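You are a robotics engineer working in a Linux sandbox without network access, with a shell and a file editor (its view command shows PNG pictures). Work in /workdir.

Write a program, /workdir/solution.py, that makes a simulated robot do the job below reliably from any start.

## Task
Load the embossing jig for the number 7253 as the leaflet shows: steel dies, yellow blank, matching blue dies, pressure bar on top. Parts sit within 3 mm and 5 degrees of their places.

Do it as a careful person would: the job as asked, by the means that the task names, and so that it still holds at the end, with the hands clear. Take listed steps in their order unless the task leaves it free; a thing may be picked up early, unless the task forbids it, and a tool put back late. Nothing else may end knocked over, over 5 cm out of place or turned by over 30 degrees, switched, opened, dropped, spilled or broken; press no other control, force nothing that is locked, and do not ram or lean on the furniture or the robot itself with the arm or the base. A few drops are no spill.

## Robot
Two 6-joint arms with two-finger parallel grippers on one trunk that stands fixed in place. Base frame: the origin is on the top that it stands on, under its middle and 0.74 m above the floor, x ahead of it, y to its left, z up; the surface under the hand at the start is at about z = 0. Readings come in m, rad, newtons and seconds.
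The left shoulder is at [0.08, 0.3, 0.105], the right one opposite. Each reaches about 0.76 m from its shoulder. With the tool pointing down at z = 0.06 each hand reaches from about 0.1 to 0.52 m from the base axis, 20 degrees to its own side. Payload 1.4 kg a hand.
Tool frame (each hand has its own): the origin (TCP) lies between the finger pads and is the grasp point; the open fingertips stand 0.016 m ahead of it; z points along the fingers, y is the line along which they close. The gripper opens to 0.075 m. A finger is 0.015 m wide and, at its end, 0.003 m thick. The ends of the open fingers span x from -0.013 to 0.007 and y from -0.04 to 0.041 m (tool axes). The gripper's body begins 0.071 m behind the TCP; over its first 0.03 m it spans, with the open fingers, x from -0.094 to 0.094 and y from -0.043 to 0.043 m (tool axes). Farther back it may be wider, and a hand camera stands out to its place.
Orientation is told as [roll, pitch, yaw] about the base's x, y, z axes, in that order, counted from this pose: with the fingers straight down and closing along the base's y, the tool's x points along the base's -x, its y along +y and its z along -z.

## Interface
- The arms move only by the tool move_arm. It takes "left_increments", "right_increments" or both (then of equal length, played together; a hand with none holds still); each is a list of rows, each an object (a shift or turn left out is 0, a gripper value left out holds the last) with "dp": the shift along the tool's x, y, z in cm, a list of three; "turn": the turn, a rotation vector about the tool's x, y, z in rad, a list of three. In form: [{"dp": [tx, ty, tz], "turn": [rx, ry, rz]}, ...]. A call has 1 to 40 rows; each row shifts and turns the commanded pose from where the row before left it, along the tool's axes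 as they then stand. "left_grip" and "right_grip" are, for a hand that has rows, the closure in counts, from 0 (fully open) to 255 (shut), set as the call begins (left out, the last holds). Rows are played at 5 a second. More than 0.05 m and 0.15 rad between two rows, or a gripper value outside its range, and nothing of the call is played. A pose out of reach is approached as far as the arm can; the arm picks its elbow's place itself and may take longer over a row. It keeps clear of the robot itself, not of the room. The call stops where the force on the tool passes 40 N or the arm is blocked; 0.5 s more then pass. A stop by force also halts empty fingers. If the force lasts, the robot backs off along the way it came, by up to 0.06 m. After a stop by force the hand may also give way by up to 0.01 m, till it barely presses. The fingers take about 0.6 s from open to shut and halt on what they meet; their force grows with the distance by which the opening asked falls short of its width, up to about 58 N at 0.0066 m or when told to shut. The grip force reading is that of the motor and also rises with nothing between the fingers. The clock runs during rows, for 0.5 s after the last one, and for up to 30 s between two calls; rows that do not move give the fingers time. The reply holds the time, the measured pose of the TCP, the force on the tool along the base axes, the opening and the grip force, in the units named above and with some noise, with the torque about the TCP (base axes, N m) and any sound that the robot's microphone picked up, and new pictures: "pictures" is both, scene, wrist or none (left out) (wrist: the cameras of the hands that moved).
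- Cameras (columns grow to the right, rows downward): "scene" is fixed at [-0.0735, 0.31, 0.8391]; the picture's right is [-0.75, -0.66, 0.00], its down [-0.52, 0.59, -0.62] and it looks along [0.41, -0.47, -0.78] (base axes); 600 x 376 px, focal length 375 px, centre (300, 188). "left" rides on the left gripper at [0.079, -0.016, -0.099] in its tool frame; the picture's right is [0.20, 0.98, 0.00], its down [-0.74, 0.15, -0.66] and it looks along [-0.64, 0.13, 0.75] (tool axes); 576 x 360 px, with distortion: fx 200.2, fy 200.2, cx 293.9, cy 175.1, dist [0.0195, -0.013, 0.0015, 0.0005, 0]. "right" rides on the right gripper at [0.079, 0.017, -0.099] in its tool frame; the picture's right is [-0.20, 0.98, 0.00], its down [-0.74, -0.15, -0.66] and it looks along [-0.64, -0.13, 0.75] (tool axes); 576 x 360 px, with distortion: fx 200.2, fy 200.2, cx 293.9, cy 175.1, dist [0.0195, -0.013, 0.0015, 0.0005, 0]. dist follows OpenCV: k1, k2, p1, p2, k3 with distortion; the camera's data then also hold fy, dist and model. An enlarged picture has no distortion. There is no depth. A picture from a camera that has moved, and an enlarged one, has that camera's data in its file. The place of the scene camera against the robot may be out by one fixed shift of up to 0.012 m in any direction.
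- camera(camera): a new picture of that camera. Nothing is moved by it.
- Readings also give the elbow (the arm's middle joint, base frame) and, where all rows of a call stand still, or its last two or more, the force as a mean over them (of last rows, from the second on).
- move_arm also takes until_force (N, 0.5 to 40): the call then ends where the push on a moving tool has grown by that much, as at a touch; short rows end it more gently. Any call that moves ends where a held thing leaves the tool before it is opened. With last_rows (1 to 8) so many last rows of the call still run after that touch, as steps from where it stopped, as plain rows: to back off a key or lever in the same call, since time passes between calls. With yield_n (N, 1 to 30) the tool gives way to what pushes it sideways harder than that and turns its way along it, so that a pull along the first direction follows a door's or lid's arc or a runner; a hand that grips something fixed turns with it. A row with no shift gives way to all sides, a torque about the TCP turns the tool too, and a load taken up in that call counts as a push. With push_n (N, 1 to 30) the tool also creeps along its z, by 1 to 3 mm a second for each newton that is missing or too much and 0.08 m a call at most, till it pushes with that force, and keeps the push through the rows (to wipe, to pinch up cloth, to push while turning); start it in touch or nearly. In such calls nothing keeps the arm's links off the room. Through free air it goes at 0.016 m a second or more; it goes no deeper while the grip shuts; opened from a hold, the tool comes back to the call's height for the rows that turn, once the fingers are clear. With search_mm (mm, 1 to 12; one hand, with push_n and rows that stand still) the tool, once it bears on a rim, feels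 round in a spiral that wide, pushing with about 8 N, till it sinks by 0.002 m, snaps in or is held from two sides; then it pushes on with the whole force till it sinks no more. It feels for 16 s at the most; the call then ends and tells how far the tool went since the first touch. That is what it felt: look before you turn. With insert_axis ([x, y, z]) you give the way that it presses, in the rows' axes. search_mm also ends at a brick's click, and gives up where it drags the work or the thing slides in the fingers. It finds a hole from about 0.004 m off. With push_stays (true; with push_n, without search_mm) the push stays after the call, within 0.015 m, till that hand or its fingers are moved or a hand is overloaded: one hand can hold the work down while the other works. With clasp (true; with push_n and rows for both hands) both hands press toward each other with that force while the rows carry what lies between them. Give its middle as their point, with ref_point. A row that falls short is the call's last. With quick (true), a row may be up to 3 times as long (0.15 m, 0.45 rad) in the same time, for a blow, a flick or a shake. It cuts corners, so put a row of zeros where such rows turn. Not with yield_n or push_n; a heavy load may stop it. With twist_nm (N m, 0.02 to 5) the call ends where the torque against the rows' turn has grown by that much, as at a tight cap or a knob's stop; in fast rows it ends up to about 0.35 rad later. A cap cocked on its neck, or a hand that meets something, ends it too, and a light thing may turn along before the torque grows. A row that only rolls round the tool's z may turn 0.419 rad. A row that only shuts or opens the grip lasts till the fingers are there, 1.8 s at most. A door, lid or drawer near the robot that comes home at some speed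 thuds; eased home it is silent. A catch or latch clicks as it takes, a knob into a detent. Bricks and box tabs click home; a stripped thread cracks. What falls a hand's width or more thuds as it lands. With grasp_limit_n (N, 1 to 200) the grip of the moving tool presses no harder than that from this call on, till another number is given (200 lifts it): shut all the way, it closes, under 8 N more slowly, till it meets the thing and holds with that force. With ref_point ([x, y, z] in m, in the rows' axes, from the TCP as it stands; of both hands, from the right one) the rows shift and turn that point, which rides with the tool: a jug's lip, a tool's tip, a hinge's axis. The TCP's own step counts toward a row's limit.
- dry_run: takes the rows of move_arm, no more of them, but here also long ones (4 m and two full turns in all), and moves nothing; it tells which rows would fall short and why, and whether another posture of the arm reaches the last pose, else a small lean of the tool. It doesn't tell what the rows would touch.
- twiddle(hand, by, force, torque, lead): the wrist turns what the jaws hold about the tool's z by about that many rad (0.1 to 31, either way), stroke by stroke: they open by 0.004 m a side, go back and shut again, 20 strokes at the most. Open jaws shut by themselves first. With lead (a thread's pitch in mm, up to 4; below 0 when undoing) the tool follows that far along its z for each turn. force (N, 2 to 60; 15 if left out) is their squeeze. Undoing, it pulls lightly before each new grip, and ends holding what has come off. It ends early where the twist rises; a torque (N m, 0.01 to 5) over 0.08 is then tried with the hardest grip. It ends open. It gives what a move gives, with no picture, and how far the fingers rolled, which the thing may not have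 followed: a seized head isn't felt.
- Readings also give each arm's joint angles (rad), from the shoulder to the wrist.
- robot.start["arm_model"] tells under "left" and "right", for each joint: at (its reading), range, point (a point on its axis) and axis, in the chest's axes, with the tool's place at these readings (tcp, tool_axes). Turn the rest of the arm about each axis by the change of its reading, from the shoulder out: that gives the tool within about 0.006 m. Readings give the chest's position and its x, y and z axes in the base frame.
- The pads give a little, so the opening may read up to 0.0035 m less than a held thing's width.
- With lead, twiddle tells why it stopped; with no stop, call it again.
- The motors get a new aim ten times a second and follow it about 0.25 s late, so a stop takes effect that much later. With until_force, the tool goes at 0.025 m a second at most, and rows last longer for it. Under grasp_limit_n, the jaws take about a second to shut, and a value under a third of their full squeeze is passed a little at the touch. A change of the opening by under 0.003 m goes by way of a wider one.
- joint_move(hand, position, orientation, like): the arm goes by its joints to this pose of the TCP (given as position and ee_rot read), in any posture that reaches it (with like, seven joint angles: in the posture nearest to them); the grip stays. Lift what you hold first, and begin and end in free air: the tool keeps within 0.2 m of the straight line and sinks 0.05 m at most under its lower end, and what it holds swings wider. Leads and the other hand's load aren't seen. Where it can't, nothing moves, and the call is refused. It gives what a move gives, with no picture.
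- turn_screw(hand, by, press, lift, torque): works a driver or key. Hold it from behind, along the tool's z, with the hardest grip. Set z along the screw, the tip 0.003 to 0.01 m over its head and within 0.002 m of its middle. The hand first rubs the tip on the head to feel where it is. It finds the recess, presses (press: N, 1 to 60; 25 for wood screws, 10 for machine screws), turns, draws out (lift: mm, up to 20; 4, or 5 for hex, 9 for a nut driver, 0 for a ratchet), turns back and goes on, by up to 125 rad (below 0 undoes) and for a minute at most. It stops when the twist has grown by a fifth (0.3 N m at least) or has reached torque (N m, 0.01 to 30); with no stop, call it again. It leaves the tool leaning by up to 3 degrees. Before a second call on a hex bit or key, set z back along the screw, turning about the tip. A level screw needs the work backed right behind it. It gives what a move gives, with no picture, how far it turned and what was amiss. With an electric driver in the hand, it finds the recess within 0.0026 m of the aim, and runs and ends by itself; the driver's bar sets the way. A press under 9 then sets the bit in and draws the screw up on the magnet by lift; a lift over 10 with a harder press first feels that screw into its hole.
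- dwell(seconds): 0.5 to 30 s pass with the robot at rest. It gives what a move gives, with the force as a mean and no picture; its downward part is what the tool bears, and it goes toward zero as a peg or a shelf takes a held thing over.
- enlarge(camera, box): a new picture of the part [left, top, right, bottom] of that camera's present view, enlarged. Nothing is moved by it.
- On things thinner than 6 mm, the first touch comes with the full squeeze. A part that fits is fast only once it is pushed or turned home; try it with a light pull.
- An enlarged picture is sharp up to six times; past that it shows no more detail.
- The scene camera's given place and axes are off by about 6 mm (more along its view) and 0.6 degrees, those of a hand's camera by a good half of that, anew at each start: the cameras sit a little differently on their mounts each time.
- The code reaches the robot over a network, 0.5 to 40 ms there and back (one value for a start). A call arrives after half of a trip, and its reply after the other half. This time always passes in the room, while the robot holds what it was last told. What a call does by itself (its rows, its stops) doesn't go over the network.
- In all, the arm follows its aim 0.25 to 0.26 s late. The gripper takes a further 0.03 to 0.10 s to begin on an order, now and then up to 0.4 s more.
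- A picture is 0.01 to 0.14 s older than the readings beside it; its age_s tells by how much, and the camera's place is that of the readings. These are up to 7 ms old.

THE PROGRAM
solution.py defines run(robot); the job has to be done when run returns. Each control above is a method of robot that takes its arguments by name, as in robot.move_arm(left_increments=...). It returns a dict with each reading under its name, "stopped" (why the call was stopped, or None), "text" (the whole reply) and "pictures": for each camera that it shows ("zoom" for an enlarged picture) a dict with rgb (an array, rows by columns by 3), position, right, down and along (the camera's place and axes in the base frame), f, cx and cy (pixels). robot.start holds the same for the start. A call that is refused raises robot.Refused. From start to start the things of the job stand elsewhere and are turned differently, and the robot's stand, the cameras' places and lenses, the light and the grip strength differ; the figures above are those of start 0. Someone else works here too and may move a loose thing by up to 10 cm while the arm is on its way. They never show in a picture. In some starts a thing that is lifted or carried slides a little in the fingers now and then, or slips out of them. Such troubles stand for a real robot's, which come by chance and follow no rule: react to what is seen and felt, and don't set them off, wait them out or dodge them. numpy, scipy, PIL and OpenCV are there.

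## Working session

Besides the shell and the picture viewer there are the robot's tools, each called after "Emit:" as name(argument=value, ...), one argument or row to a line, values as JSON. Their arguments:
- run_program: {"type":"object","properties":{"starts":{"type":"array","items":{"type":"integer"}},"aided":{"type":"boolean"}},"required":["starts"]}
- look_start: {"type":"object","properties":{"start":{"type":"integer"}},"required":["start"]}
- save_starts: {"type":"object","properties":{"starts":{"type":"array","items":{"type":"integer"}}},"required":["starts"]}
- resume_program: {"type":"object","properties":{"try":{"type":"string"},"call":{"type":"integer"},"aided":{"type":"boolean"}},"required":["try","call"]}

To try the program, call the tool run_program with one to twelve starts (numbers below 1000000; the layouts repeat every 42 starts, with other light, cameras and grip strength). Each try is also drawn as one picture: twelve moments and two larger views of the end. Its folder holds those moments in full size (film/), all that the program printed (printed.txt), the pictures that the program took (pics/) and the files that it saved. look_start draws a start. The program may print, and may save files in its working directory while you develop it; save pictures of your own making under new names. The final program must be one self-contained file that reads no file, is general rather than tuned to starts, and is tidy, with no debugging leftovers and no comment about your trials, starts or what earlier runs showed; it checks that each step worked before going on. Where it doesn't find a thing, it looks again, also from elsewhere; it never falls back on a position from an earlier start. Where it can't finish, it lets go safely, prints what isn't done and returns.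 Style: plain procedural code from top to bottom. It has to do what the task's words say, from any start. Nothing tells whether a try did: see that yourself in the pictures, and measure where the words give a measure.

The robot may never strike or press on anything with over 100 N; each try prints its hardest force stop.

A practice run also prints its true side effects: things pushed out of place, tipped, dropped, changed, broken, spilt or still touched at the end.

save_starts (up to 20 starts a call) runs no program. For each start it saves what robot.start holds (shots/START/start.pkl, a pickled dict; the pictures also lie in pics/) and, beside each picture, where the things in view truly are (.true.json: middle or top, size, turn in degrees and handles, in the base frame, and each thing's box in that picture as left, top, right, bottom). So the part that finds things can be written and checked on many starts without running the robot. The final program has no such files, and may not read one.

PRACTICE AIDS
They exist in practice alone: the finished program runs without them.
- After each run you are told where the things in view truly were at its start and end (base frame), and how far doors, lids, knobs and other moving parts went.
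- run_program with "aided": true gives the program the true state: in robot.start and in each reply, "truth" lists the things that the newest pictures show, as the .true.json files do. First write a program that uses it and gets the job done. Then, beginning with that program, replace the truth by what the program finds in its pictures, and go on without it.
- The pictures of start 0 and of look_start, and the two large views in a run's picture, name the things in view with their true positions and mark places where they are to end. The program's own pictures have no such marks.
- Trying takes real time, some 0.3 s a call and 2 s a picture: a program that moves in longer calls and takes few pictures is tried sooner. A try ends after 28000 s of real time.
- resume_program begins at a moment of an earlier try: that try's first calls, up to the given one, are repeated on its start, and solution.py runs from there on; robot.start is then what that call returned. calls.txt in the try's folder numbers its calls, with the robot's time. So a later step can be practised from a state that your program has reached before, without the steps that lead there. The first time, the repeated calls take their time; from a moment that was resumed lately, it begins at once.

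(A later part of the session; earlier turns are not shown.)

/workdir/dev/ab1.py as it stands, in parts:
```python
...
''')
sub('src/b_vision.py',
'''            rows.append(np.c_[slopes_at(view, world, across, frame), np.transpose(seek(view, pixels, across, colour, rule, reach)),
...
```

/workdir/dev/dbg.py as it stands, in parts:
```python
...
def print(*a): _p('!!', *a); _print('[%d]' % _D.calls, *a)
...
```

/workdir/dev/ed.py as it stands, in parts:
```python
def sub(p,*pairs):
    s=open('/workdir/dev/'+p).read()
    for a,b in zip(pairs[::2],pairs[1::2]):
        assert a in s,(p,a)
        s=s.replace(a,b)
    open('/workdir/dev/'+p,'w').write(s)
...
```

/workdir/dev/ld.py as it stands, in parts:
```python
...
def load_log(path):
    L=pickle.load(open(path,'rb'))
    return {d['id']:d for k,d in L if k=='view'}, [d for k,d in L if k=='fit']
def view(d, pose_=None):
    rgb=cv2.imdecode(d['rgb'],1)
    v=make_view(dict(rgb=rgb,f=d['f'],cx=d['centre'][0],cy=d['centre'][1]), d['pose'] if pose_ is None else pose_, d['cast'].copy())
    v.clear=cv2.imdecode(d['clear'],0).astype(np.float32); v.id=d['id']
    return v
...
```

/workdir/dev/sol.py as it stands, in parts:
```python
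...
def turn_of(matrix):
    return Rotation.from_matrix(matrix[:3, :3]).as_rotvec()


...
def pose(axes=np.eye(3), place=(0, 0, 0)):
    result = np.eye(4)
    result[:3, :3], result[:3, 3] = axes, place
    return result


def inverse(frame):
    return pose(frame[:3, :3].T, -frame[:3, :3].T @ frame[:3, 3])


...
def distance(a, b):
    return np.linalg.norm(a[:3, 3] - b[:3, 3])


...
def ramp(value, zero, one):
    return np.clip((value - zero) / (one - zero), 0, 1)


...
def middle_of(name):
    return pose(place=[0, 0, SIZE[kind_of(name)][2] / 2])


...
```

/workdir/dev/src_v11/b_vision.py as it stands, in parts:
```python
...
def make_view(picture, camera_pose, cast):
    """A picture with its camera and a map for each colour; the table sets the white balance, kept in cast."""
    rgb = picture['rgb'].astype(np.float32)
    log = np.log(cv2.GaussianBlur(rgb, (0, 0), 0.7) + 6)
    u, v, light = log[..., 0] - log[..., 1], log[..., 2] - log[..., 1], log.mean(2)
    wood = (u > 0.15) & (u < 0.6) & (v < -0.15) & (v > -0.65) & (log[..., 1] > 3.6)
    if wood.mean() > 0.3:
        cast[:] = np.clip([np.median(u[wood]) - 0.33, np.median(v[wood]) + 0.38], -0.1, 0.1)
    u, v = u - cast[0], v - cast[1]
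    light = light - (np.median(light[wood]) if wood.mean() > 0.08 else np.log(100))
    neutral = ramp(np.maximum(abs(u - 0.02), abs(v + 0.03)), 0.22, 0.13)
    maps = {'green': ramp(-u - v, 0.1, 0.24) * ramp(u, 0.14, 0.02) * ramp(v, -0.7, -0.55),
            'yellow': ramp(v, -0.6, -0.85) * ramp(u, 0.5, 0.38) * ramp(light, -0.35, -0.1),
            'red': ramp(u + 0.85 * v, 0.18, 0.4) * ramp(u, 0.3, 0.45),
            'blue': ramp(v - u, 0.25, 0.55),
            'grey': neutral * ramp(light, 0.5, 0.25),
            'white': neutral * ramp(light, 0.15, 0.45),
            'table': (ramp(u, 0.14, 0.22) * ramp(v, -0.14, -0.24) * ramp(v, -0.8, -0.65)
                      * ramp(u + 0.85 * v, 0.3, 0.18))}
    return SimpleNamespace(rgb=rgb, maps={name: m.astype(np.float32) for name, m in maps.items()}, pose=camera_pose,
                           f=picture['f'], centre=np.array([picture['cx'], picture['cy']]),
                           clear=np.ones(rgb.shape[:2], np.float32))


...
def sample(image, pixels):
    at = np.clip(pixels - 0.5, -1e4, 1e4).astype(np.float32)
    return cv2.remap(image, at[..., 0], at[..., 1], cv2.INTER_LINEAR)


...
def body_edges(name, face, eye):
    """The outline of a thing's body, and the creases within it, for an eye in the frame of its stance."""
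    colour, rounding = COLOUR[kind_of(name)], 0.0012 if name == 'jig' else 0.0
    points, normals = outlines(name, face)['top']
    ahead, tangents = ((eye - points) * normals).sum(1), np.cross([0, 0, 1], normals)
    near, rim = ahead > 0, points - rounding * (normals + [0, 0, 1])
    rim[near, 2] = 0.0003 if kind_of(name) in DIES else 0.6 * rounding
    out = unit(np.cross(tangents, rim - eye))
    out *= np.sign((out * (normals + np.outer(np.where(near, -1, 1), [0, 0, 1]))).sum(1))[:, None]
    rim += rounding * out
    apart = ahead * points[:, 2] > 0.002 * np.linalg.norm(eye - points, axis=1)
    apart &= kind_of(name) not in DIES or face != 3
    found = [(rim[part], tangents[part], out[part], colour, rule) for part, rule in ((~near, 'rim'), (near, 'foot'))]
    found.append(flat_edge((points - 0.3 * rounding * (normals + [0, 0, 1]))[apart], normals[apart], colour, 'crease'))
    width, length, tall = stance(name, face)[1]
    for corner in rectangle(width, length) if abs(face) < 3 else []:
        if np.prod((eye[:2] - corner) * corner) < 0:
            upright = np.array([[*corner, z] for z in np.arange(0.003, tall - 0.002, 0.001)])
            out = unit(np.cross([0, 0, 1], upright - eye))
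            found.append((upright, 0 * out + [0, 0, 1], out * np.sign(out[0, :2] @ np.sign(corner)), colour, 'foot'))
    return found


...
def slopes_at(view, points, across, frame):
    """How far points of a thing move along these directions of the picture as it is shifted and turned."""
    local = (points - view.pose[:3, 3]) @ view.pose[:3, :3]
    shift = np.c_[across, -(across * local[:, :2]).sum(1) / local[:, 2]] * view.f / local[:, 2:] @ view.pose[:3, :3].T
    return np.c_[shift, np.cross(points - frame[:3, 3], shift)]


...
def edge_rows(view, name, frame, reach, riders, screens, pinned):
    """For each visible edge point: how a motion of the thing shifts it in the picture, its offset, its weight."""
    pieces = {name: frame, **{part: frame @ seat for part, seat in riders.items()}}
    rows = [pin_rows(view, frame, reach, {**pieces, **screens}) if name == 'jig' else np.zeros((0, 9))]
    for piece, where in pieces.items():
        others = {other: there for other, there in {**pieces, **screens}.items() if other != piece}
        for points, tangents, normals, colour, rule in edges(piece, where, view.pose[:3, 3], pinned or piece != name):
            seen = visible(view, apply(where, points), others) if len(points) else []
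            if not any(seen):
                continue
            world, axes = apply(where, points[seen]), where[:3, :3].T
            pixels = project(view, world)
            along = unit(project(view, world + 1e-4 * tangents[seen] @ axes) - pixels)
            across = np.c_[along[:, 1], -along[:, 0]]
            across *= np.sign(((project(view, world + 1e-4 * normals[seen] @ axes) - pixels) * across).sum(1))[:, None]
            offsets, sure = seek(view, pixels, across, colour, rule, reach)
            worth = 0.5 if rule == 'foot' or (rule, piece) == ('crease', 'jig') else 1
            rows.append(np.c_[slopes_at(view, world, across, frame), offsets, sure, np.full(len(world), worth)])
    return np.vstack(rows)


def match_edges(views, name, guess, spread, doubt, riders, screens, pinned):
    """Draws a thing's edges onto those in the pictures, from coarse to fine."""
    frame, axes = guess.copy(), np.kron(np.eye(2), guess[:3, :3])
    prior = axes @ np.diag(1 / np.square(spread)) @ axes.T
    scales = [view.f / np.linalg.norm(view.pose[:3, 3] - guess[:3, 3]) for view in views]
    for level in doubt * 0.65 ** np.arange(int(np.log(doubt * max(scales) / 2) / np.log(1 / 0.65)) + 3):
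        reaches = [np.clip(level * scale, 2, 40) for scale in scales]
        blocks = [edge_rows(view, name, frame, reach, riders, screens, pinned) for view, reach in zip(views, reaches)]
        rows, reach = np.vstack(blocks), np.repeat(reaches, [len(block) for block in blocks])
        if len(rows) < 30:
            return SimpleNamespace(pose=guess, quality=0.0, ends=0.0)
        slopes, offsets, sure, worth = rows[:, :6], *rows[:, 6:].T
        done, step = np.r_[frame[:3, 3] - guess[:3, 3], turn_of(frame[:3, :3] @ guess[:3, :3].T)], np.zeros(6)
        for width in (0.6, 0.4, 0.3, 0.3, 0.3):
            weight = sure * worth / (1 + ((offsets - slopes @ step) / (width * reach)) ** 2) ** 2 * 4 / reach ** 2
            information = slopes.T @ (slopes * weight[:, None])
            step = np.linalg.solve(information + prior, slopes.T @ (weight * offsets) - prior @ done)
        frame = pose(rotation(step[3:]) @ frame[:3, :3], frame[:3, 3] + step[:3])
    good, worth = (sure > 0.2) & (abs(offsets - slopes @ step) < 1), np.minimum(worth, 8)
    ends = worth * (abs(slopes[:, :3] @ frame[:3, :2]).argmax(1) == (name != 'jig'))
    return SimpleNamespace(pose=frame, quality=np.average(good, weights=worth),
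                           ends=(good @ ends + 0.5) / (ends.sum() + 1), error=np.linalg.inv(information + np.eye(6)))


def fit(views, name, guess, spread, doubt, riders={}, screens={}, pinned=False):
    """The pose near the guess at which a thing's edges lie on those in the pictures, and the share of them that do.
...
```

```bash
cd /workdir/dev; cp sol.py sol_old.py; cat > ab2.py <<'E'
from ed import *
sub('src/b_vision.py',
'''    return SimpleNamespace(rgb=rgb, maps={name''','''    maps['metal'] = np.minimum(maps['grey'] + maps['white'], 1)
    maps['glare'] = ramp(rgb.min(2), 190, 215)
    return SimpleNamespace(rgb=rgb, maps={name''',
'''    found = [(rim[part], tangents[part], out[part], colour, rule) for part, rule in ((~near, 'rim'), (near, 'foot'))]
''','''    found = [(rim[~near], tangents[~near], out[~near], 'metal' if colour == 'grey' else colour, 'rim'),
             (rim[near], tangents[near], out[near], colour, 'foot')]
''',
'''            rows.append(np.c_[slopes_at(view, world, across, frame), offsets, sure, np.full(len(world), worth)])
''','''            dazzled = sample(view.maps['glare'], pixels[:, None] + across[:, None] * [[-3], [3]]).min(1)
            rows.append(np.c_[slopes_at(view, world, across, frame), offsets, sure, worth * (1 - 0.95 * dazzled)])
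''',
'''            return SimpleNamespace(pose=guess, quality=0.0, ends=0.0)''','''            return SimpleNamespace(pose=guess, quality=0.0, support=0.0, ends=0.0)''',
'''quality=np.average(good, weights=worth),
''','''quality=np.average(good, weights=worth), support=good @ worth,
''')
E
python3 ab2.py; ./build.sh dbg.py opt.py
cat > rp1.py <<'E'
from ld import *
import sol_old, sys, glob
out=[]
for run in sys.argv[2:]:
    V,F=load_log(f'../runs/{run}/log.pkl'); seen=set()
    for f in F:
        if not f['name'].startswith(tuple(sys.argv[1].split(','))) or f['by'] not in ('see_held','sits','sight') or (f['views'][0],f['by']) in seen: continue
        seen.add((f['views'][0],f['by']))
        vs=[view(V[i],p) for i,p in zip(f['views'],f['poses'])]
        a=(f['name'],f['guess'],f['spread'],f['doubt'],f['riders'],f['screens'],f['pinned'])
        o=sol_old.fit(vs,*a); n=fit(vs,*a)
        m=middle_of(f['name'])
        out.append((run,f['views'][0],f['name'],f['by'],f['pinned'],o.quality,n.quality,1000*distance(o.pose@m,n.pose@m),np.degrees(np.linalg.norm(turn_of(inverse(o.pose)@n.pose))),1000*distance(o.pose@m,f['guess']@m),1000*distance(n.pose@m,f['guess']@m)))
A=np.array([r[5:] for r in out]); print(len(A),'mean q',A[:,:2].mean(0)*100,'median shift',np.median(A[:,2]),'low',(A[:,:2]<0.5).sum(0))
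for r in out:
    if abs(r[5]-r[6])>0.12 or r[7]>1.5 or r[6]<0.45: print(*r[:5],'q %.2f %.2f d %.1f %.1fdeg from guess %.1f %.1f'%r[5:])
E
(python3 rp1.py steel 049_start{99,63,70,84,88,91} > r1.txt &  python3 rp1.py steel 049_start{94,95,100,104,109,110} > r2.txt; wait); head -90 r1.txt; head -60 r2.txt
```

```text
195 mean q [78.5 89.6] median shift 0.0046280298553650805 low [30  4]
049_start99 99 steel 7 see_held False q 0.66 0.89 d 0.0 0.0deg from guess 0.3 0.3
049_start99 103 steel 7 see_held False q 0.67 0.91 d 0.0 0.1deg from guess 0.2 0.2
049_start99 108 steel 7 see_held True q 0.31 0.91 d 0.8 1.8deg from guess 0.8 0.2
049_start99 111 steel 7 see_held False q 0.56 0.75 d 1.5 0.3deg from guess 1.9 2.8
049_start99 115 steel 7 see_held True q 0.31 0.94 d 0.8 1.7deg from guess 0.8 0.2
049_start99 118 steel 7 see_held False q 0.60 0.79 d 0.7 0.1deg from guess 1.8 2.2
049_start99 123 steel 7 see_held True q 0.29 0.92 d 0.7 1.6deg from guess 0.6 0.2
049_start99 127 steel 7 see_held False q 0.51 0.51 d 2.4 2.0deg from guess 1.8 1.4
049_start99 132 steel 7 see_held True q 0.28 0.91 d 0.8 1.7deg from guess 0.8 0.2
049_start99 135 steel 7 see_held False q 0.60 0.50 d 1.8 2.5deg from guess 1.8 0.4
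049_start99 138 steel 7 see_held True q 0.30 0.91 d 0.8 1.8deg from guess 0.7 0.4
049_start99 141 steel 7 see_held False q 0.62 0.88 d 0.4 0.3deg from guess 1.9 2.1
049_start99 144 steel 7 see_held True q 0.29 0.92 d 0.9 1.9deg from guess 0.8 0.5
049_start99 147 steel 7 see_held False q 0.63 0.82 d 0.5 0.3deg from guess 1.9 2.2
049_start99 151 steel 7 see_held True q 0.28 0.88 d 0.8 1.8deg from guess 0.8 0.4
049_start99 155 steel 7 see_held False q 0.51 0.57 d 2.4 1.9deg from guess 1.8 1.6
049_start99 159 steel 7 see_held True q 0.31 0.94 d 0.8 1.8deg from guess 0.8 0.2
049_start99 162 steel 7 see_held False q 0.50 0.70 d 0.5 0.0deg from guess 1.8 2.0
049_start99 165 steel 7 see_held True q 0.35 0.91 d 0.7 1.6deg from guess 0.7 0.2
049_start99 169 steel 7 see_held False q 0.57 0.49 d 1.8 2.2deg from guess 1.8 0.8
049_start99 171 steel 7 see_held False q 0.66 0.90 d 0.0 0.0deg from guess 0.6 0.6
049_start99 177 steel 7 see_held False q 0.68 0.92 d 0.0 0.0deg from guess 0.7 0.8
049_start99 182 steel 7 see_held True q 0.31 0.91 d 0.8 1.6deg from guess 0.7 0.3
049_start99 185 steel 7 see_held False q 0.58 0.80 d 1.0 0.3deg from guess 1.9 2.4
049_start99 188 steel 7 see_held True q 0.27 0.89 d 0.8 1.8deg from guess 0.7 0.2
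049_start99 191 steel 7 see_held False q 0.53 0.84 d 1.6 0.3deg from guess 1.9 2.9
049_start99 196 steel 7 see_held True q 0.30 0.91 d 0.8 1.7deg from guess 0.7 0.3
049_start99 199 steel 7 see_held False q 0.61 0.82 d 0.8 0.3deg from guess 1.9 2.3
049_start99 203 steel 7 see_held True q 0.26 0.90 d 0.8 1.6deg from guess 0.7 0.2
049_start99 206 steel 7 see_held False q 0.59 0.85 d 0.7 0.2deg from guess 1.8 2.2
049_start99 211 steel 7 see_held True q 0.31 0.91 d 0.8 1.8deg from guess 0.8 0.2
049_start99 214 steel 7 see_held False q 0.51 0.44 d 1.7 2.3deg from guess 1.8 0.9
049_start99 217 steel 7 see_held True q 0.28 0.94 d 0.9 1.8deg from guess 0.8 0.3
049_start99 221 steel 7 see_held False q 0.51 0.68 d 0.2 0.1deg from guess 1.8 1.8
049_start99 226 steel 7 see_held True q 0.32 0.91 d 0.7 1.7deg from guess 0.7 0.2
049_start99 229 steel 7 see_held False q 0.57 0.86 d 0.4 0.2deg from guess 1.9 2.0
049_start99 232 steel 7 see_held True q 0.28 0.90 d 0.8 1.7deg from guess 0.7 0.4
049_start99 235 steel 7 see_held False q 0.60 0.45 d 2.6 2.6deg from guess 1.9 1.1
049_start99 239 steel 7 see_held True q 0.28 0.91 d 0.8 1.7deg from guess 0.8 0.6
049_start99 243 steel 7 see_held False q 0.49 0.81 d 1.6 0.2deg from guess 1.7 2.3
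049_start99 246 steel 7 see_held False q 0.71 0.93 d 0.0 0.0deg from guess 0.1 0.1
049_start99 250 steel 7 see_held False q 0.69 0.96 d 0.0 0.0deg from guess 0.3 0.3
049_start99 255 steel 7 see_held True q 0.28 0.91 d 0.8 1.6deg from guess 0.7 0.2
049_start99 259 steel 7 see_held False q 0.51 0.58 d 2.9 1.9deg from guess 1.8 2.4
049_start99 264 steel 7 see_held True q 0.27 0.91 d 0.8 1.6deg from guess 0.7 0.2
049_start99 267 steel 7 see_held False q 0.60 0.76 d 0.9 0.1deg from guess 1.8 2.2
049_start99 270 steel 7 see_held True q 0.28 0.92 d 0.8 1.6deg from guess 0.7 0.3
049_start99 273 steel 7 see_held False q 0.62 0.78 d 0.5 0.2deg from guess 1.9 2.0
049_start99 277 steel 7 see_held True q 0.28 0.91 d 0.8 1.7deg from guess 0.8 0.6
049_start99 280 steel 7 see_held False q 0.61 0.77 d 0.7 0.1deg from guess 1.8 2.0
049_start99 283 steel 7 see_held True q 0.25 0.90 d 0.8 1.6deg from guess 0.7 0.5
049_start99 287 steel 7 see_held False q 0.56 0.69 d 3.7 0.9deg from guess 1.8 2.8
049_start99 292 steel 7 see_held True q 0.30 0.93 d 0.8 1.6deg from guess 0.7 0.3
049_start99 295 steel 7 see_held False q 0.59 0.55 d 1.7 2.4deg from guess 1.8 0.4
049_start99 298 steel 7 see_held True q 0.26 0.86 d 0.8 1.7deg from guess 0.7 0.4
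049_start99 302 steel 7 see_held False q 0.50 0.63 d 0.1 0.0deg from guess 1.7 1.7
049_start99 307 steel 7 see_held True q 0.27 0.91 d 0.7 1.6deg from guess 0.7 0.3
049_start99 310 steel 7 see_held False q 0.60 0.56 d 1.7 2.5deg from guess 1.7 0.5
049_start99 319 steel 7 see_held True q 0.32 0.73 d 2.4 3.7deg from guess 2.2 1.2
049_start99 324 steel 7 see_held False q 0.27 0.43 d 0.7 0.1deg from guess 1.7 1.6
154 mean q [93.4 93.5] median shift 0.0 low [1 1]
049_start94 232 steel 5 see_held False q 0.14 0.14 d 0.0 0.0deg from guess 0.4 0.4
```

```bash
cd /workdir/dev; ls; wc -l src/*.py; cat src/e_job.py
```

```text
aa1.py
aa2.py
aa3.py
aa4.py
aa5.py
ab1.py
ab2.py
build.sh
dbg.py
drop.py
dry.pkl
e1.py
e10.py
e2.py
e3.py
e4.py
e5.py
e6.py
e7.py
e8.py
e9.py
ed.py
exp1.py
exp2.py
fit0.py
held.pkl
k.pkl
k1.py
k2.py
k3.py
k4.py
k5.py
kin.py
ld.py
lint.py
mont.py
o1.png
o2.png
opt.py
opt2.py
opt3.py
plot.py
r1.txt
r2.txt
rp1.py
show.py
sol.py
sol_old.py
solution_dbg_021.py
src
src_v1
src_v10
src_v11
src_v2
src_v3
src_v4
src_v5
src_v6
src_v7
src_v8
src_v9
st_0.pkl
st_1.pkl
st_10.pkl
st_11.pkl
st_15.pkl
st_16.pkl
st_17.pkl
st_2.pkl
st_20.pkl
st_21.pkl
st_21b.pkl
st_3.pkl
st_4.pkl
st_44.pkl
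st_48.pkl
st_5.pkl
st_53.pkl
st_55.pkl
st_56.pkl
st_61.pkl
st_62.pkl
st_63.pkl
st_64.pkl
st_7.pkl
t1.py
t10.py
t11.py
t2.py
t3.py
t3b.py
t4.py
t5.py
t6.py
t7.py
t8.py
t9.py
tum.py
u1.py
u10.py
u2.py
u3.py
u4.py
u5.py
u6.py
u7.py
u8.py
u9.py
util.py
v1.py
v2.py
v3.py
v4.py
v5.py
w1.py
w2.py
w3.py
x1.py
x2.py
y1.py
y2.py
y3.py
y4.py
y5.py
z1.py
z10.py
z11.py
z12.py
z13.py
z14.py
z15.py
z16.py
z17.py
z18.py
z19.py
z2.py
z20.py
z21.py
z22.py
z23.py
z24.py
z25.py
z26.py
z27.py
z28.py
z29.py
z3.py
z30.py
z31.py
z32.py
z33.py
z34.py
z35.py
z36.py
z37.py
z38.py
z39.py
z4.py
z40.py
z41.py
z42.py
z43.py
z44.py
z5.py
z6.py
z7.py
z8.py
z9.py
   210 src/a_geometry.py
   507 src/b_vision.py
   230 src/c_motion.py
   539 src/d_plan.py
   282 src/e_job.py
   385 src/f_run.py
  2153 total
# ---------------------------------------------------------------- looking round

ON_TABLE = [0.03, 0.03, 0.008, 0.02, 0.02, 0.3]
ANYHOW = [0.03, 0.03, 0.03, 0.08, 0.08, 0.3]
FALLEN = [0.02, 0.02, 0.02, 0.08, 0.08, 0.08]
TUMBLED = [0.03, 0.03, 0.02, 0.25, 0.25, 0.3]
# Rounds of a search: the side to which the hand is swung, the turns of the arm's base, the hand's pitch.
ROUNDS = [(1, (1.2, 0.65, 0.1, -0.45), -0.3), (-1, (0.6, 0.1, -0.4, -0.9), -0.5), (1, (1.6, 0.9, 0.35, -0.2), -0.6)]


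def rest_height(name):
    return {'jig': FEET, 'blank': BATTEN}.get(name, 0.0)


def height_under(name, frame):
    """The height of what a level part lies on: the blank may be on its batten or on the table."""
    return rest_height(name) * (frame[2, 3] > rest_height(name) / 2)


def lookout(base, side, shoulder=-0.35, pitch=-0.3):
    """A high posture with the hand swung to one side so that its camera looks down."""
    return np.array([base, shoulder, np.pi + pitch - shoulder - 1.45, 1.45, -0.62 * side, 1.57 * side])


def find_mount(bot, hand):
    """Corrects the camera's place on the hand by where it sees the two fingertips."""
    arm, rays = bot.arms[hand], {-1: [], 1: []}
    for base in (0.0, 0.4, -0.3, 0.7, 1.0, 1.3, 1.6, 0.85, 0.55, 0.2, -0.15, -0.5):
        swing_to(bot, hand, lookout(base * SIDE[hand], SIDE[hand]))
        tips = {side: np.array([0.006, side * (opening(bot, hand) / 2 + 0.002), 0.013]) for side in (-1, 1)}
        tool = tool_pose(bot, hand)
        view = look(bot, hand, apply(tool, [tips[-1] - [0, 0.025, 0], tips[1] + [0, 0.025, 0]]))
        for side, tip in tips.items():
            ray = fingertip(view, apply(tool, tip))
            if ray is not None:
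                rays[side].append(np.eye(3) - np.outer(*[arm.mount[:3, :3] @ ray] * 2))
        for one, other in product(rays[-1], rays[1]):
            place = np.linalg.solve(one + other, one @ tips[-1] + other @ tips[1])
            if np.linalg.norm(one @ (place - tips[-1])) < 0.001 and np.linalg.norm(place - arm.mount[:3, 3]) < 0.018:
                arm.mount = pose(arm.mount[:3, :3], place)
                return
    print(f'The {hand} camera has not seen its fingertips; its place is taken as given.')


def screens_for(bot, name):
    """The parts that may stand between a camera and this thing."""
    screens = {other: frame for other, frame in bot.things.items() if other not in (name, 'jig')}
    if name != 'jig' and 'jig' in bot.things:
        screens.update({other: bot.things['jig'] @ seat for other, seat in bot.loaded.items() if other != name})
    return {other: frame for other, frame in screens.items()
            if name not in bot.things or distance(frame, bot.things[name]) < 0.3}


def hide_stripe(bot, views, name):
    """Keeps the jig's yellow stripe from being taken for a piece of the blank."""
    for view in views if name == 'blank' and 'jig' in bot.things else []:
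        cover(view, apply(bot.things['jig'], ground((0, -0.045), (0.1, 0.005), 0.005, SIZE['jig'][2]).reshape(-1, 3)))
        view.maps['yellow'] *= view.clear


def fit_thing(bot, views, name, guess, spread, doubt, pinned=False):
    hide_stripe(bot, views, name)
    return fit(views, name, guess, spread, doubt, bot.loaded if name == 'jig' else {}, screens_for(bot, name), pinned)


def fit_around(bot, views, name, guess, spread, doubt, rings=2):
    """Fits from the guess and, as long as the fit is poor, from places ever farther round it."""
    fits = []
    for x, y in sorted(product(range(-rings, rings + 1), repeat=2), key=np.linalg.norm):
        fits.append(fit_thing(bot, views, name, guess @ pose(place=[x * doubt, y * doubt, 0]), spread, doubt))
        if fits[-1].quality > 0.62:
            break
    return max(fits, key=lambda found: found.quality)


def laid_down(view, name, frame, z):
    """A pose seen from afar, moved along the line of sight to the height z at which the thing lies."""
    foot = foot_of(name, frame)[:3, 3]
    ray = foot + [0, 0, stance(name, face_up(frame))[1][2]] - view.pose[:3, 3]
    return settled(name, shifted(frame, ray * (z - foot[2]) / ray[2]), z)


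def identify(view, kind, spot):
    """The name of the die that lies near a spot and its fit, or None twice."""
    _, name, guess = best_match(view, [f'{kind} {digit}' for digit in NUMBER], pose(place=spot), 0.03, range(0, 360, 8))
    agreement, name, guess = read_digit(view, kind, fit([view], name, guess, ON_TABLE, 0.005).pose)
    found = fit([view], name, guess, ON_TABLE, 0.003) if agreement > 0.65 else None
    return (name, found) if found and found.quality > 0.4 else (None, None)


def is_level(name, frame, slack=1):
    """Whether a part at this pose lies level, with any face up, on the table or on its batten."""
    foot = foot_of(name, frame)
    return tilt_of(foot) < 0.06 * slack and foot[2, 3] < rest_height(name) + 0.008 * slack


def shows(view, name, found):
    """Whether a fit is that of this part. A die must show its digit the right way round, or none if it is hidden."""
    kind, side = kind_of(name), facing(name, apply(inverse(found.pose), view.pose[:3, 3]))
    if kind not in DIES:
        pixels = project(view, apply(found.pose, part_points(name)))[None]
        coloured = sample(view.maps[COLOUR[kind]], pixels).mean() > 0.025
        return coloured and found.quality > 0.5 and (name == 'blank' or found.ends > 0.3)
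    agreement, seen, frame = read_digit(view, kind, found.pose)
    if side == 0 or (side, kind) == (-1, 'steel'):
        return found.quality > 0.6 and agreement < 0.45
    return (found.quality > 0.42 and agreement > (0.65 if face_up(frame) == 3 else 0.55) and seen == name
            and np.allclose(frame, found.pose))


def search_near(bot, hand, name, place, reach):
    """Looks round a place for a part that may have fallen over, lean on something or lie on top of it."""
    kind, (x, y), wide = kind_of(name), place[:2], reach + SIZE[kind_of(name)][1] / 2
    view = look(bot, hand, np.array(list(product((x - wide, x + wide), (y - wide, y + wide), (0.02,)))))
    others = {other: frame for other, frame in screens_for(bot, name).items() if kind_of(other) == kind}
    guesses = (tumbled_dies(view, name, np.array([x, y, 0.025]), reach, others) if kind in DIES
               else tumbled_strips(view, name, place, reach))
    fits = [fit_thing(bot, [view], name, guess, TUMBLED, 0.005) for guess in guesses]
    for _ in range(3):
        fits = sorted((found for found in fits if found.quality > 0.35), key=merit, reverse=True)
        if not fits:
            return
        middle = fits[0].pose @ middle_of(name)
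        close = look(bot, hand, apply(fits[0].pose, corners(name, 0.025)))
        near = [distance(found.pose @ middle_of(name), middle) < 0.03 for found in fits]
        finer = [fit_thing(bot, [close], name, found.pose, TUMBLED, 0.004) for found in list(compress(fits, near))[:16]]
        for found in sorted(finer, key=merit, reverse=True):
            if -0.02 < foot_of(name, found.pose)[2, 3] < 0.09 and shows(close, name, found):
                far = distance(close.pose, found.pose) > 0.3 and is_level(name, found.pose, 2)
                z = height_under(name, found.pose)
                bot.things[name] = laid_down(close, name, found.pose, z) if far else found.pose
                return
        fits = list(compress(fits, np.logical_not(near)))


def merit(found):
    return found.quality + 0.3 * found.ends


def scan(bot, camera, wanted):
    """Looks for those of the wanted things that are missing in what one camera sees now; returns that view."""
    wide = look(bot, camera)
    lost = [name for name in wanted if name != 'jig' and name in bot.traces and camera in HANDS]
    for name in lost:
        below = apply(bot.traces[name], corners(name)) * [1, 1, 0] + [0, 0, 0.02]
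        if name not in bot.things and visible(wide, below, {}).mean() > 0.5:
            search_near(bot, camera, name, bot.traces[name][:3, 3], 0.1)
    missing = [name for name in wanted if name not in bot.things]
    for name in [name for name in missing if name in ('jig', 'blank', 'bar')]:
        best, guesses = 0.6, long_guesses(wide, name, rest_height(name))
        for guess in guesses if name in lost else []:
            search_near(bot, camera, name, guess[:3, 3], 0.03)
        for guess in guesses if name not in bot.things else []:
            close = look(bot, camera, apply(guess, corners(name, 0.025)))
            for flip in (0, np.pi) if name == 'jig' else (0,):
                found = fit_thing(bot, [close], name, guess @ pose(rz(flip)), ANYHOW, 0.012)
                if found.quality > best and (name != 'jig' or shows_stripe(close, found.pose)):
                    best, bot.things[name] = found.quality, laid_down(wide, name, found.pose, rest_height(name))
    for kind in sorted({kind_of(name) for name in missing} & set(DIES)):
        for spot in die_spots(wide, kind):
            known = [frame[:3, 3] for name, frame in bot.things.items() if kind_of(name) in DIES]
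            if any(np.linalg.norm(place[:2] - spot[:2]) < 0.035 for place in known) or is_dud(bot, spot):
                continue
            close = look(bot, camera, spot + np.array(list(product((-0.055, 0.055), (-0.055, 0.055), (0.01,)))))
            name, found = identify(close, kind, spot)
            if name and name not in bot.loaded:
                bot.things[name] = laid_down(close, name, found.pose, 0)
            else:
                bot.duds.append(spot)
                for name in lost:
                    if name not in bot.things and distance(bot.traces[name], pose(place=spot)) < 0.3:
                        search_near(bot, camera, name, spot, 0.025)
            if all(name in bot.things for name in missing if kind_of(name) == kind):
                break
    return wide


def is_dud(bot, spot):
    """Whether a spot is on the robot or has twice been looked at in vain."""
    on_robot = np.linalg.norm(spot) < 0.06 or (spot[0] < 0.1 and 0.17 < abs(spot[1]) < 0.43)
    return on_robot or sum(np.linalg.norm(dud - spot) < 0.025 for dud in bot.duds) > 1


def sweep(bot, wanted, thorough=False):
    """Looks over the table from above, hand after hand, and with the scene camera; returns the hands' views."""
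    views = []
    for side, bases, pitch in ROUNDS:
        bot.duds = []
        for hand in HANDS:
            park(bot, other_hand(hand))
            rise(bot, hand)
            from_afar = {name: bot.things.pop(name) for name in wanted
                         if thorough and name in bot.things and radius_of(hand, bot.things[name]) + 0.15
                         < radius_of(other_hand(hand), bot.things[name])}
            for base in bases:
                swing_to(bot, hand, lookout(base * SIDE[hand], side * SIDE[hand], pitch=pitch))
                views.append(scan(bot, hand, wanted))
                if not thorough and all(name in bot.things for name in wanted):
                    return views
            bot.things = {**from_afar, **bot.things}
        if not all(name in bot.things for name in wanted):
            scan(bot, 'scene', wanted)
        if all(name in bot.things for name in wanted):
            break
    return views


def aim_at(bot, hand, point, side, shoulder):
    """Swings the hand to a high posture from which its camera looks at a point."""
    options = []
    for base, pitch, tilt in product(np.arange(-1.0, 1.3, 0.1), (-0.25, -0.45, -0.65), (0.35, 0.6, 0.85)):
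        joints = lookout(base * SIDE[hand], side * SIDE[hand], shoulder, pitch)
        joints[4] = np.sign(joints[4]) * tilt
        tool = forward(hand, joints)
        seen = apply(inverse(tool @ bot.arms[hand].mount), point)
        if tool[2, 3] > 0.3 and np.linalg.norm(tool[:2, 3]) > 0.17:
            options.append((np.linalg.norm(unit(seen) - [0, -0.33, 0.94]) + 0.5 * seen[2], tuple(joints)))
    swing_to(bot, hand, np.array(min(options)[1]))


def look_from_above(bot, name, frame, side):
    """Looks for a thing at this pose with the nearer hand."""
    hand = nearer_hand(frame)
    park(bot, other_hand(hand))
    rise(bot, hand)
    aim_at(bot, hand, frame[:3, 3], side, 0.0)
    scan(bot, hand, [name])


def find(bot, name):
    """Seeks a missing thing from where the hands are, then over its last known place, then all over the table."""
    for hand in HANDS:
        if name not in bot.things and not bot.arms[hand].parked:
            scan(bot, hand, [name])
    for side in (1, -1):
        if name not in bot.things and name in bot.traces:
            look_from_above(bot, name, bot.traces[name], side)
    if name not in bot.things:
        scan(bot, 'scene', [name])
    if name not in bot.things:
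        sweep(bot, [name])
    if name not in bot.things:
        raise Trouble(f'the {name} is nowhere to be seen')


def look_again(bot, name, side):
    """Measures a part anew, and cuts down the room that was left to the leaflet beside it."""
    frame = bot.things[name]
    near = (np.linalg.norm(FLOOR - frame[:3, 3], axis=2) < 0.2) & (FLOOR[..., 0] > 0.2)
    bot.floor[near & (0.03 < bot.floor) & (bot.floor < 0.28)] *= 0.8
    forget(bot, name)
    look_from_above(bot, name, frame, side)


def calibrate(bot, hand):
    """Learns the arm's joint errors from views of the jig out of several high postures."""
    for side, shoulder in ((1, -0.45), (1, 0.15), (-1, 0.0), (-1, -0.45)):
        aim_at(bot, hand, bot.things['jig'][:3, 3], side, shoulder)
        known = bot.things['jig']
        guess = min(long_guesses(look(bot, hand), 'jig', FEET), key=lambda frame: distance(frame, known), default=known)
        guess = guess @ pose(rz(np.pi * (np.cos(yaw_of(guess) - yaw_of(known)) < 0)))
        close = look(bot, hand, apply(guess, corners('jig', 0.025)))
        guess = best_match(close, ['jig'], guess, 0.04, range(-8, 9, 2))[2]
        found = fit_around(bot, [close], 'jig', guess, ANYHOW, 0.012, 1)
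        if found.quality > 0.6:
            bot.things['jig'] = learn(bot, hand, 'jig', found, FEET)
    park(bot, hand)


def survey(bot):
    """Finds the jig, calibrates both arms on it, then finds the parts and maps all else."""
    for hand in HANDS:
        rise(bot, hand)
        find_mount(bot, hand)
        park(bot, hand)
    find(bot, 'jig')
    for hand in HANDS:
        calibrate(bot, hand)
    map_floor(bot, sweep(bot, ORDER, thorough=True))
    return True
```

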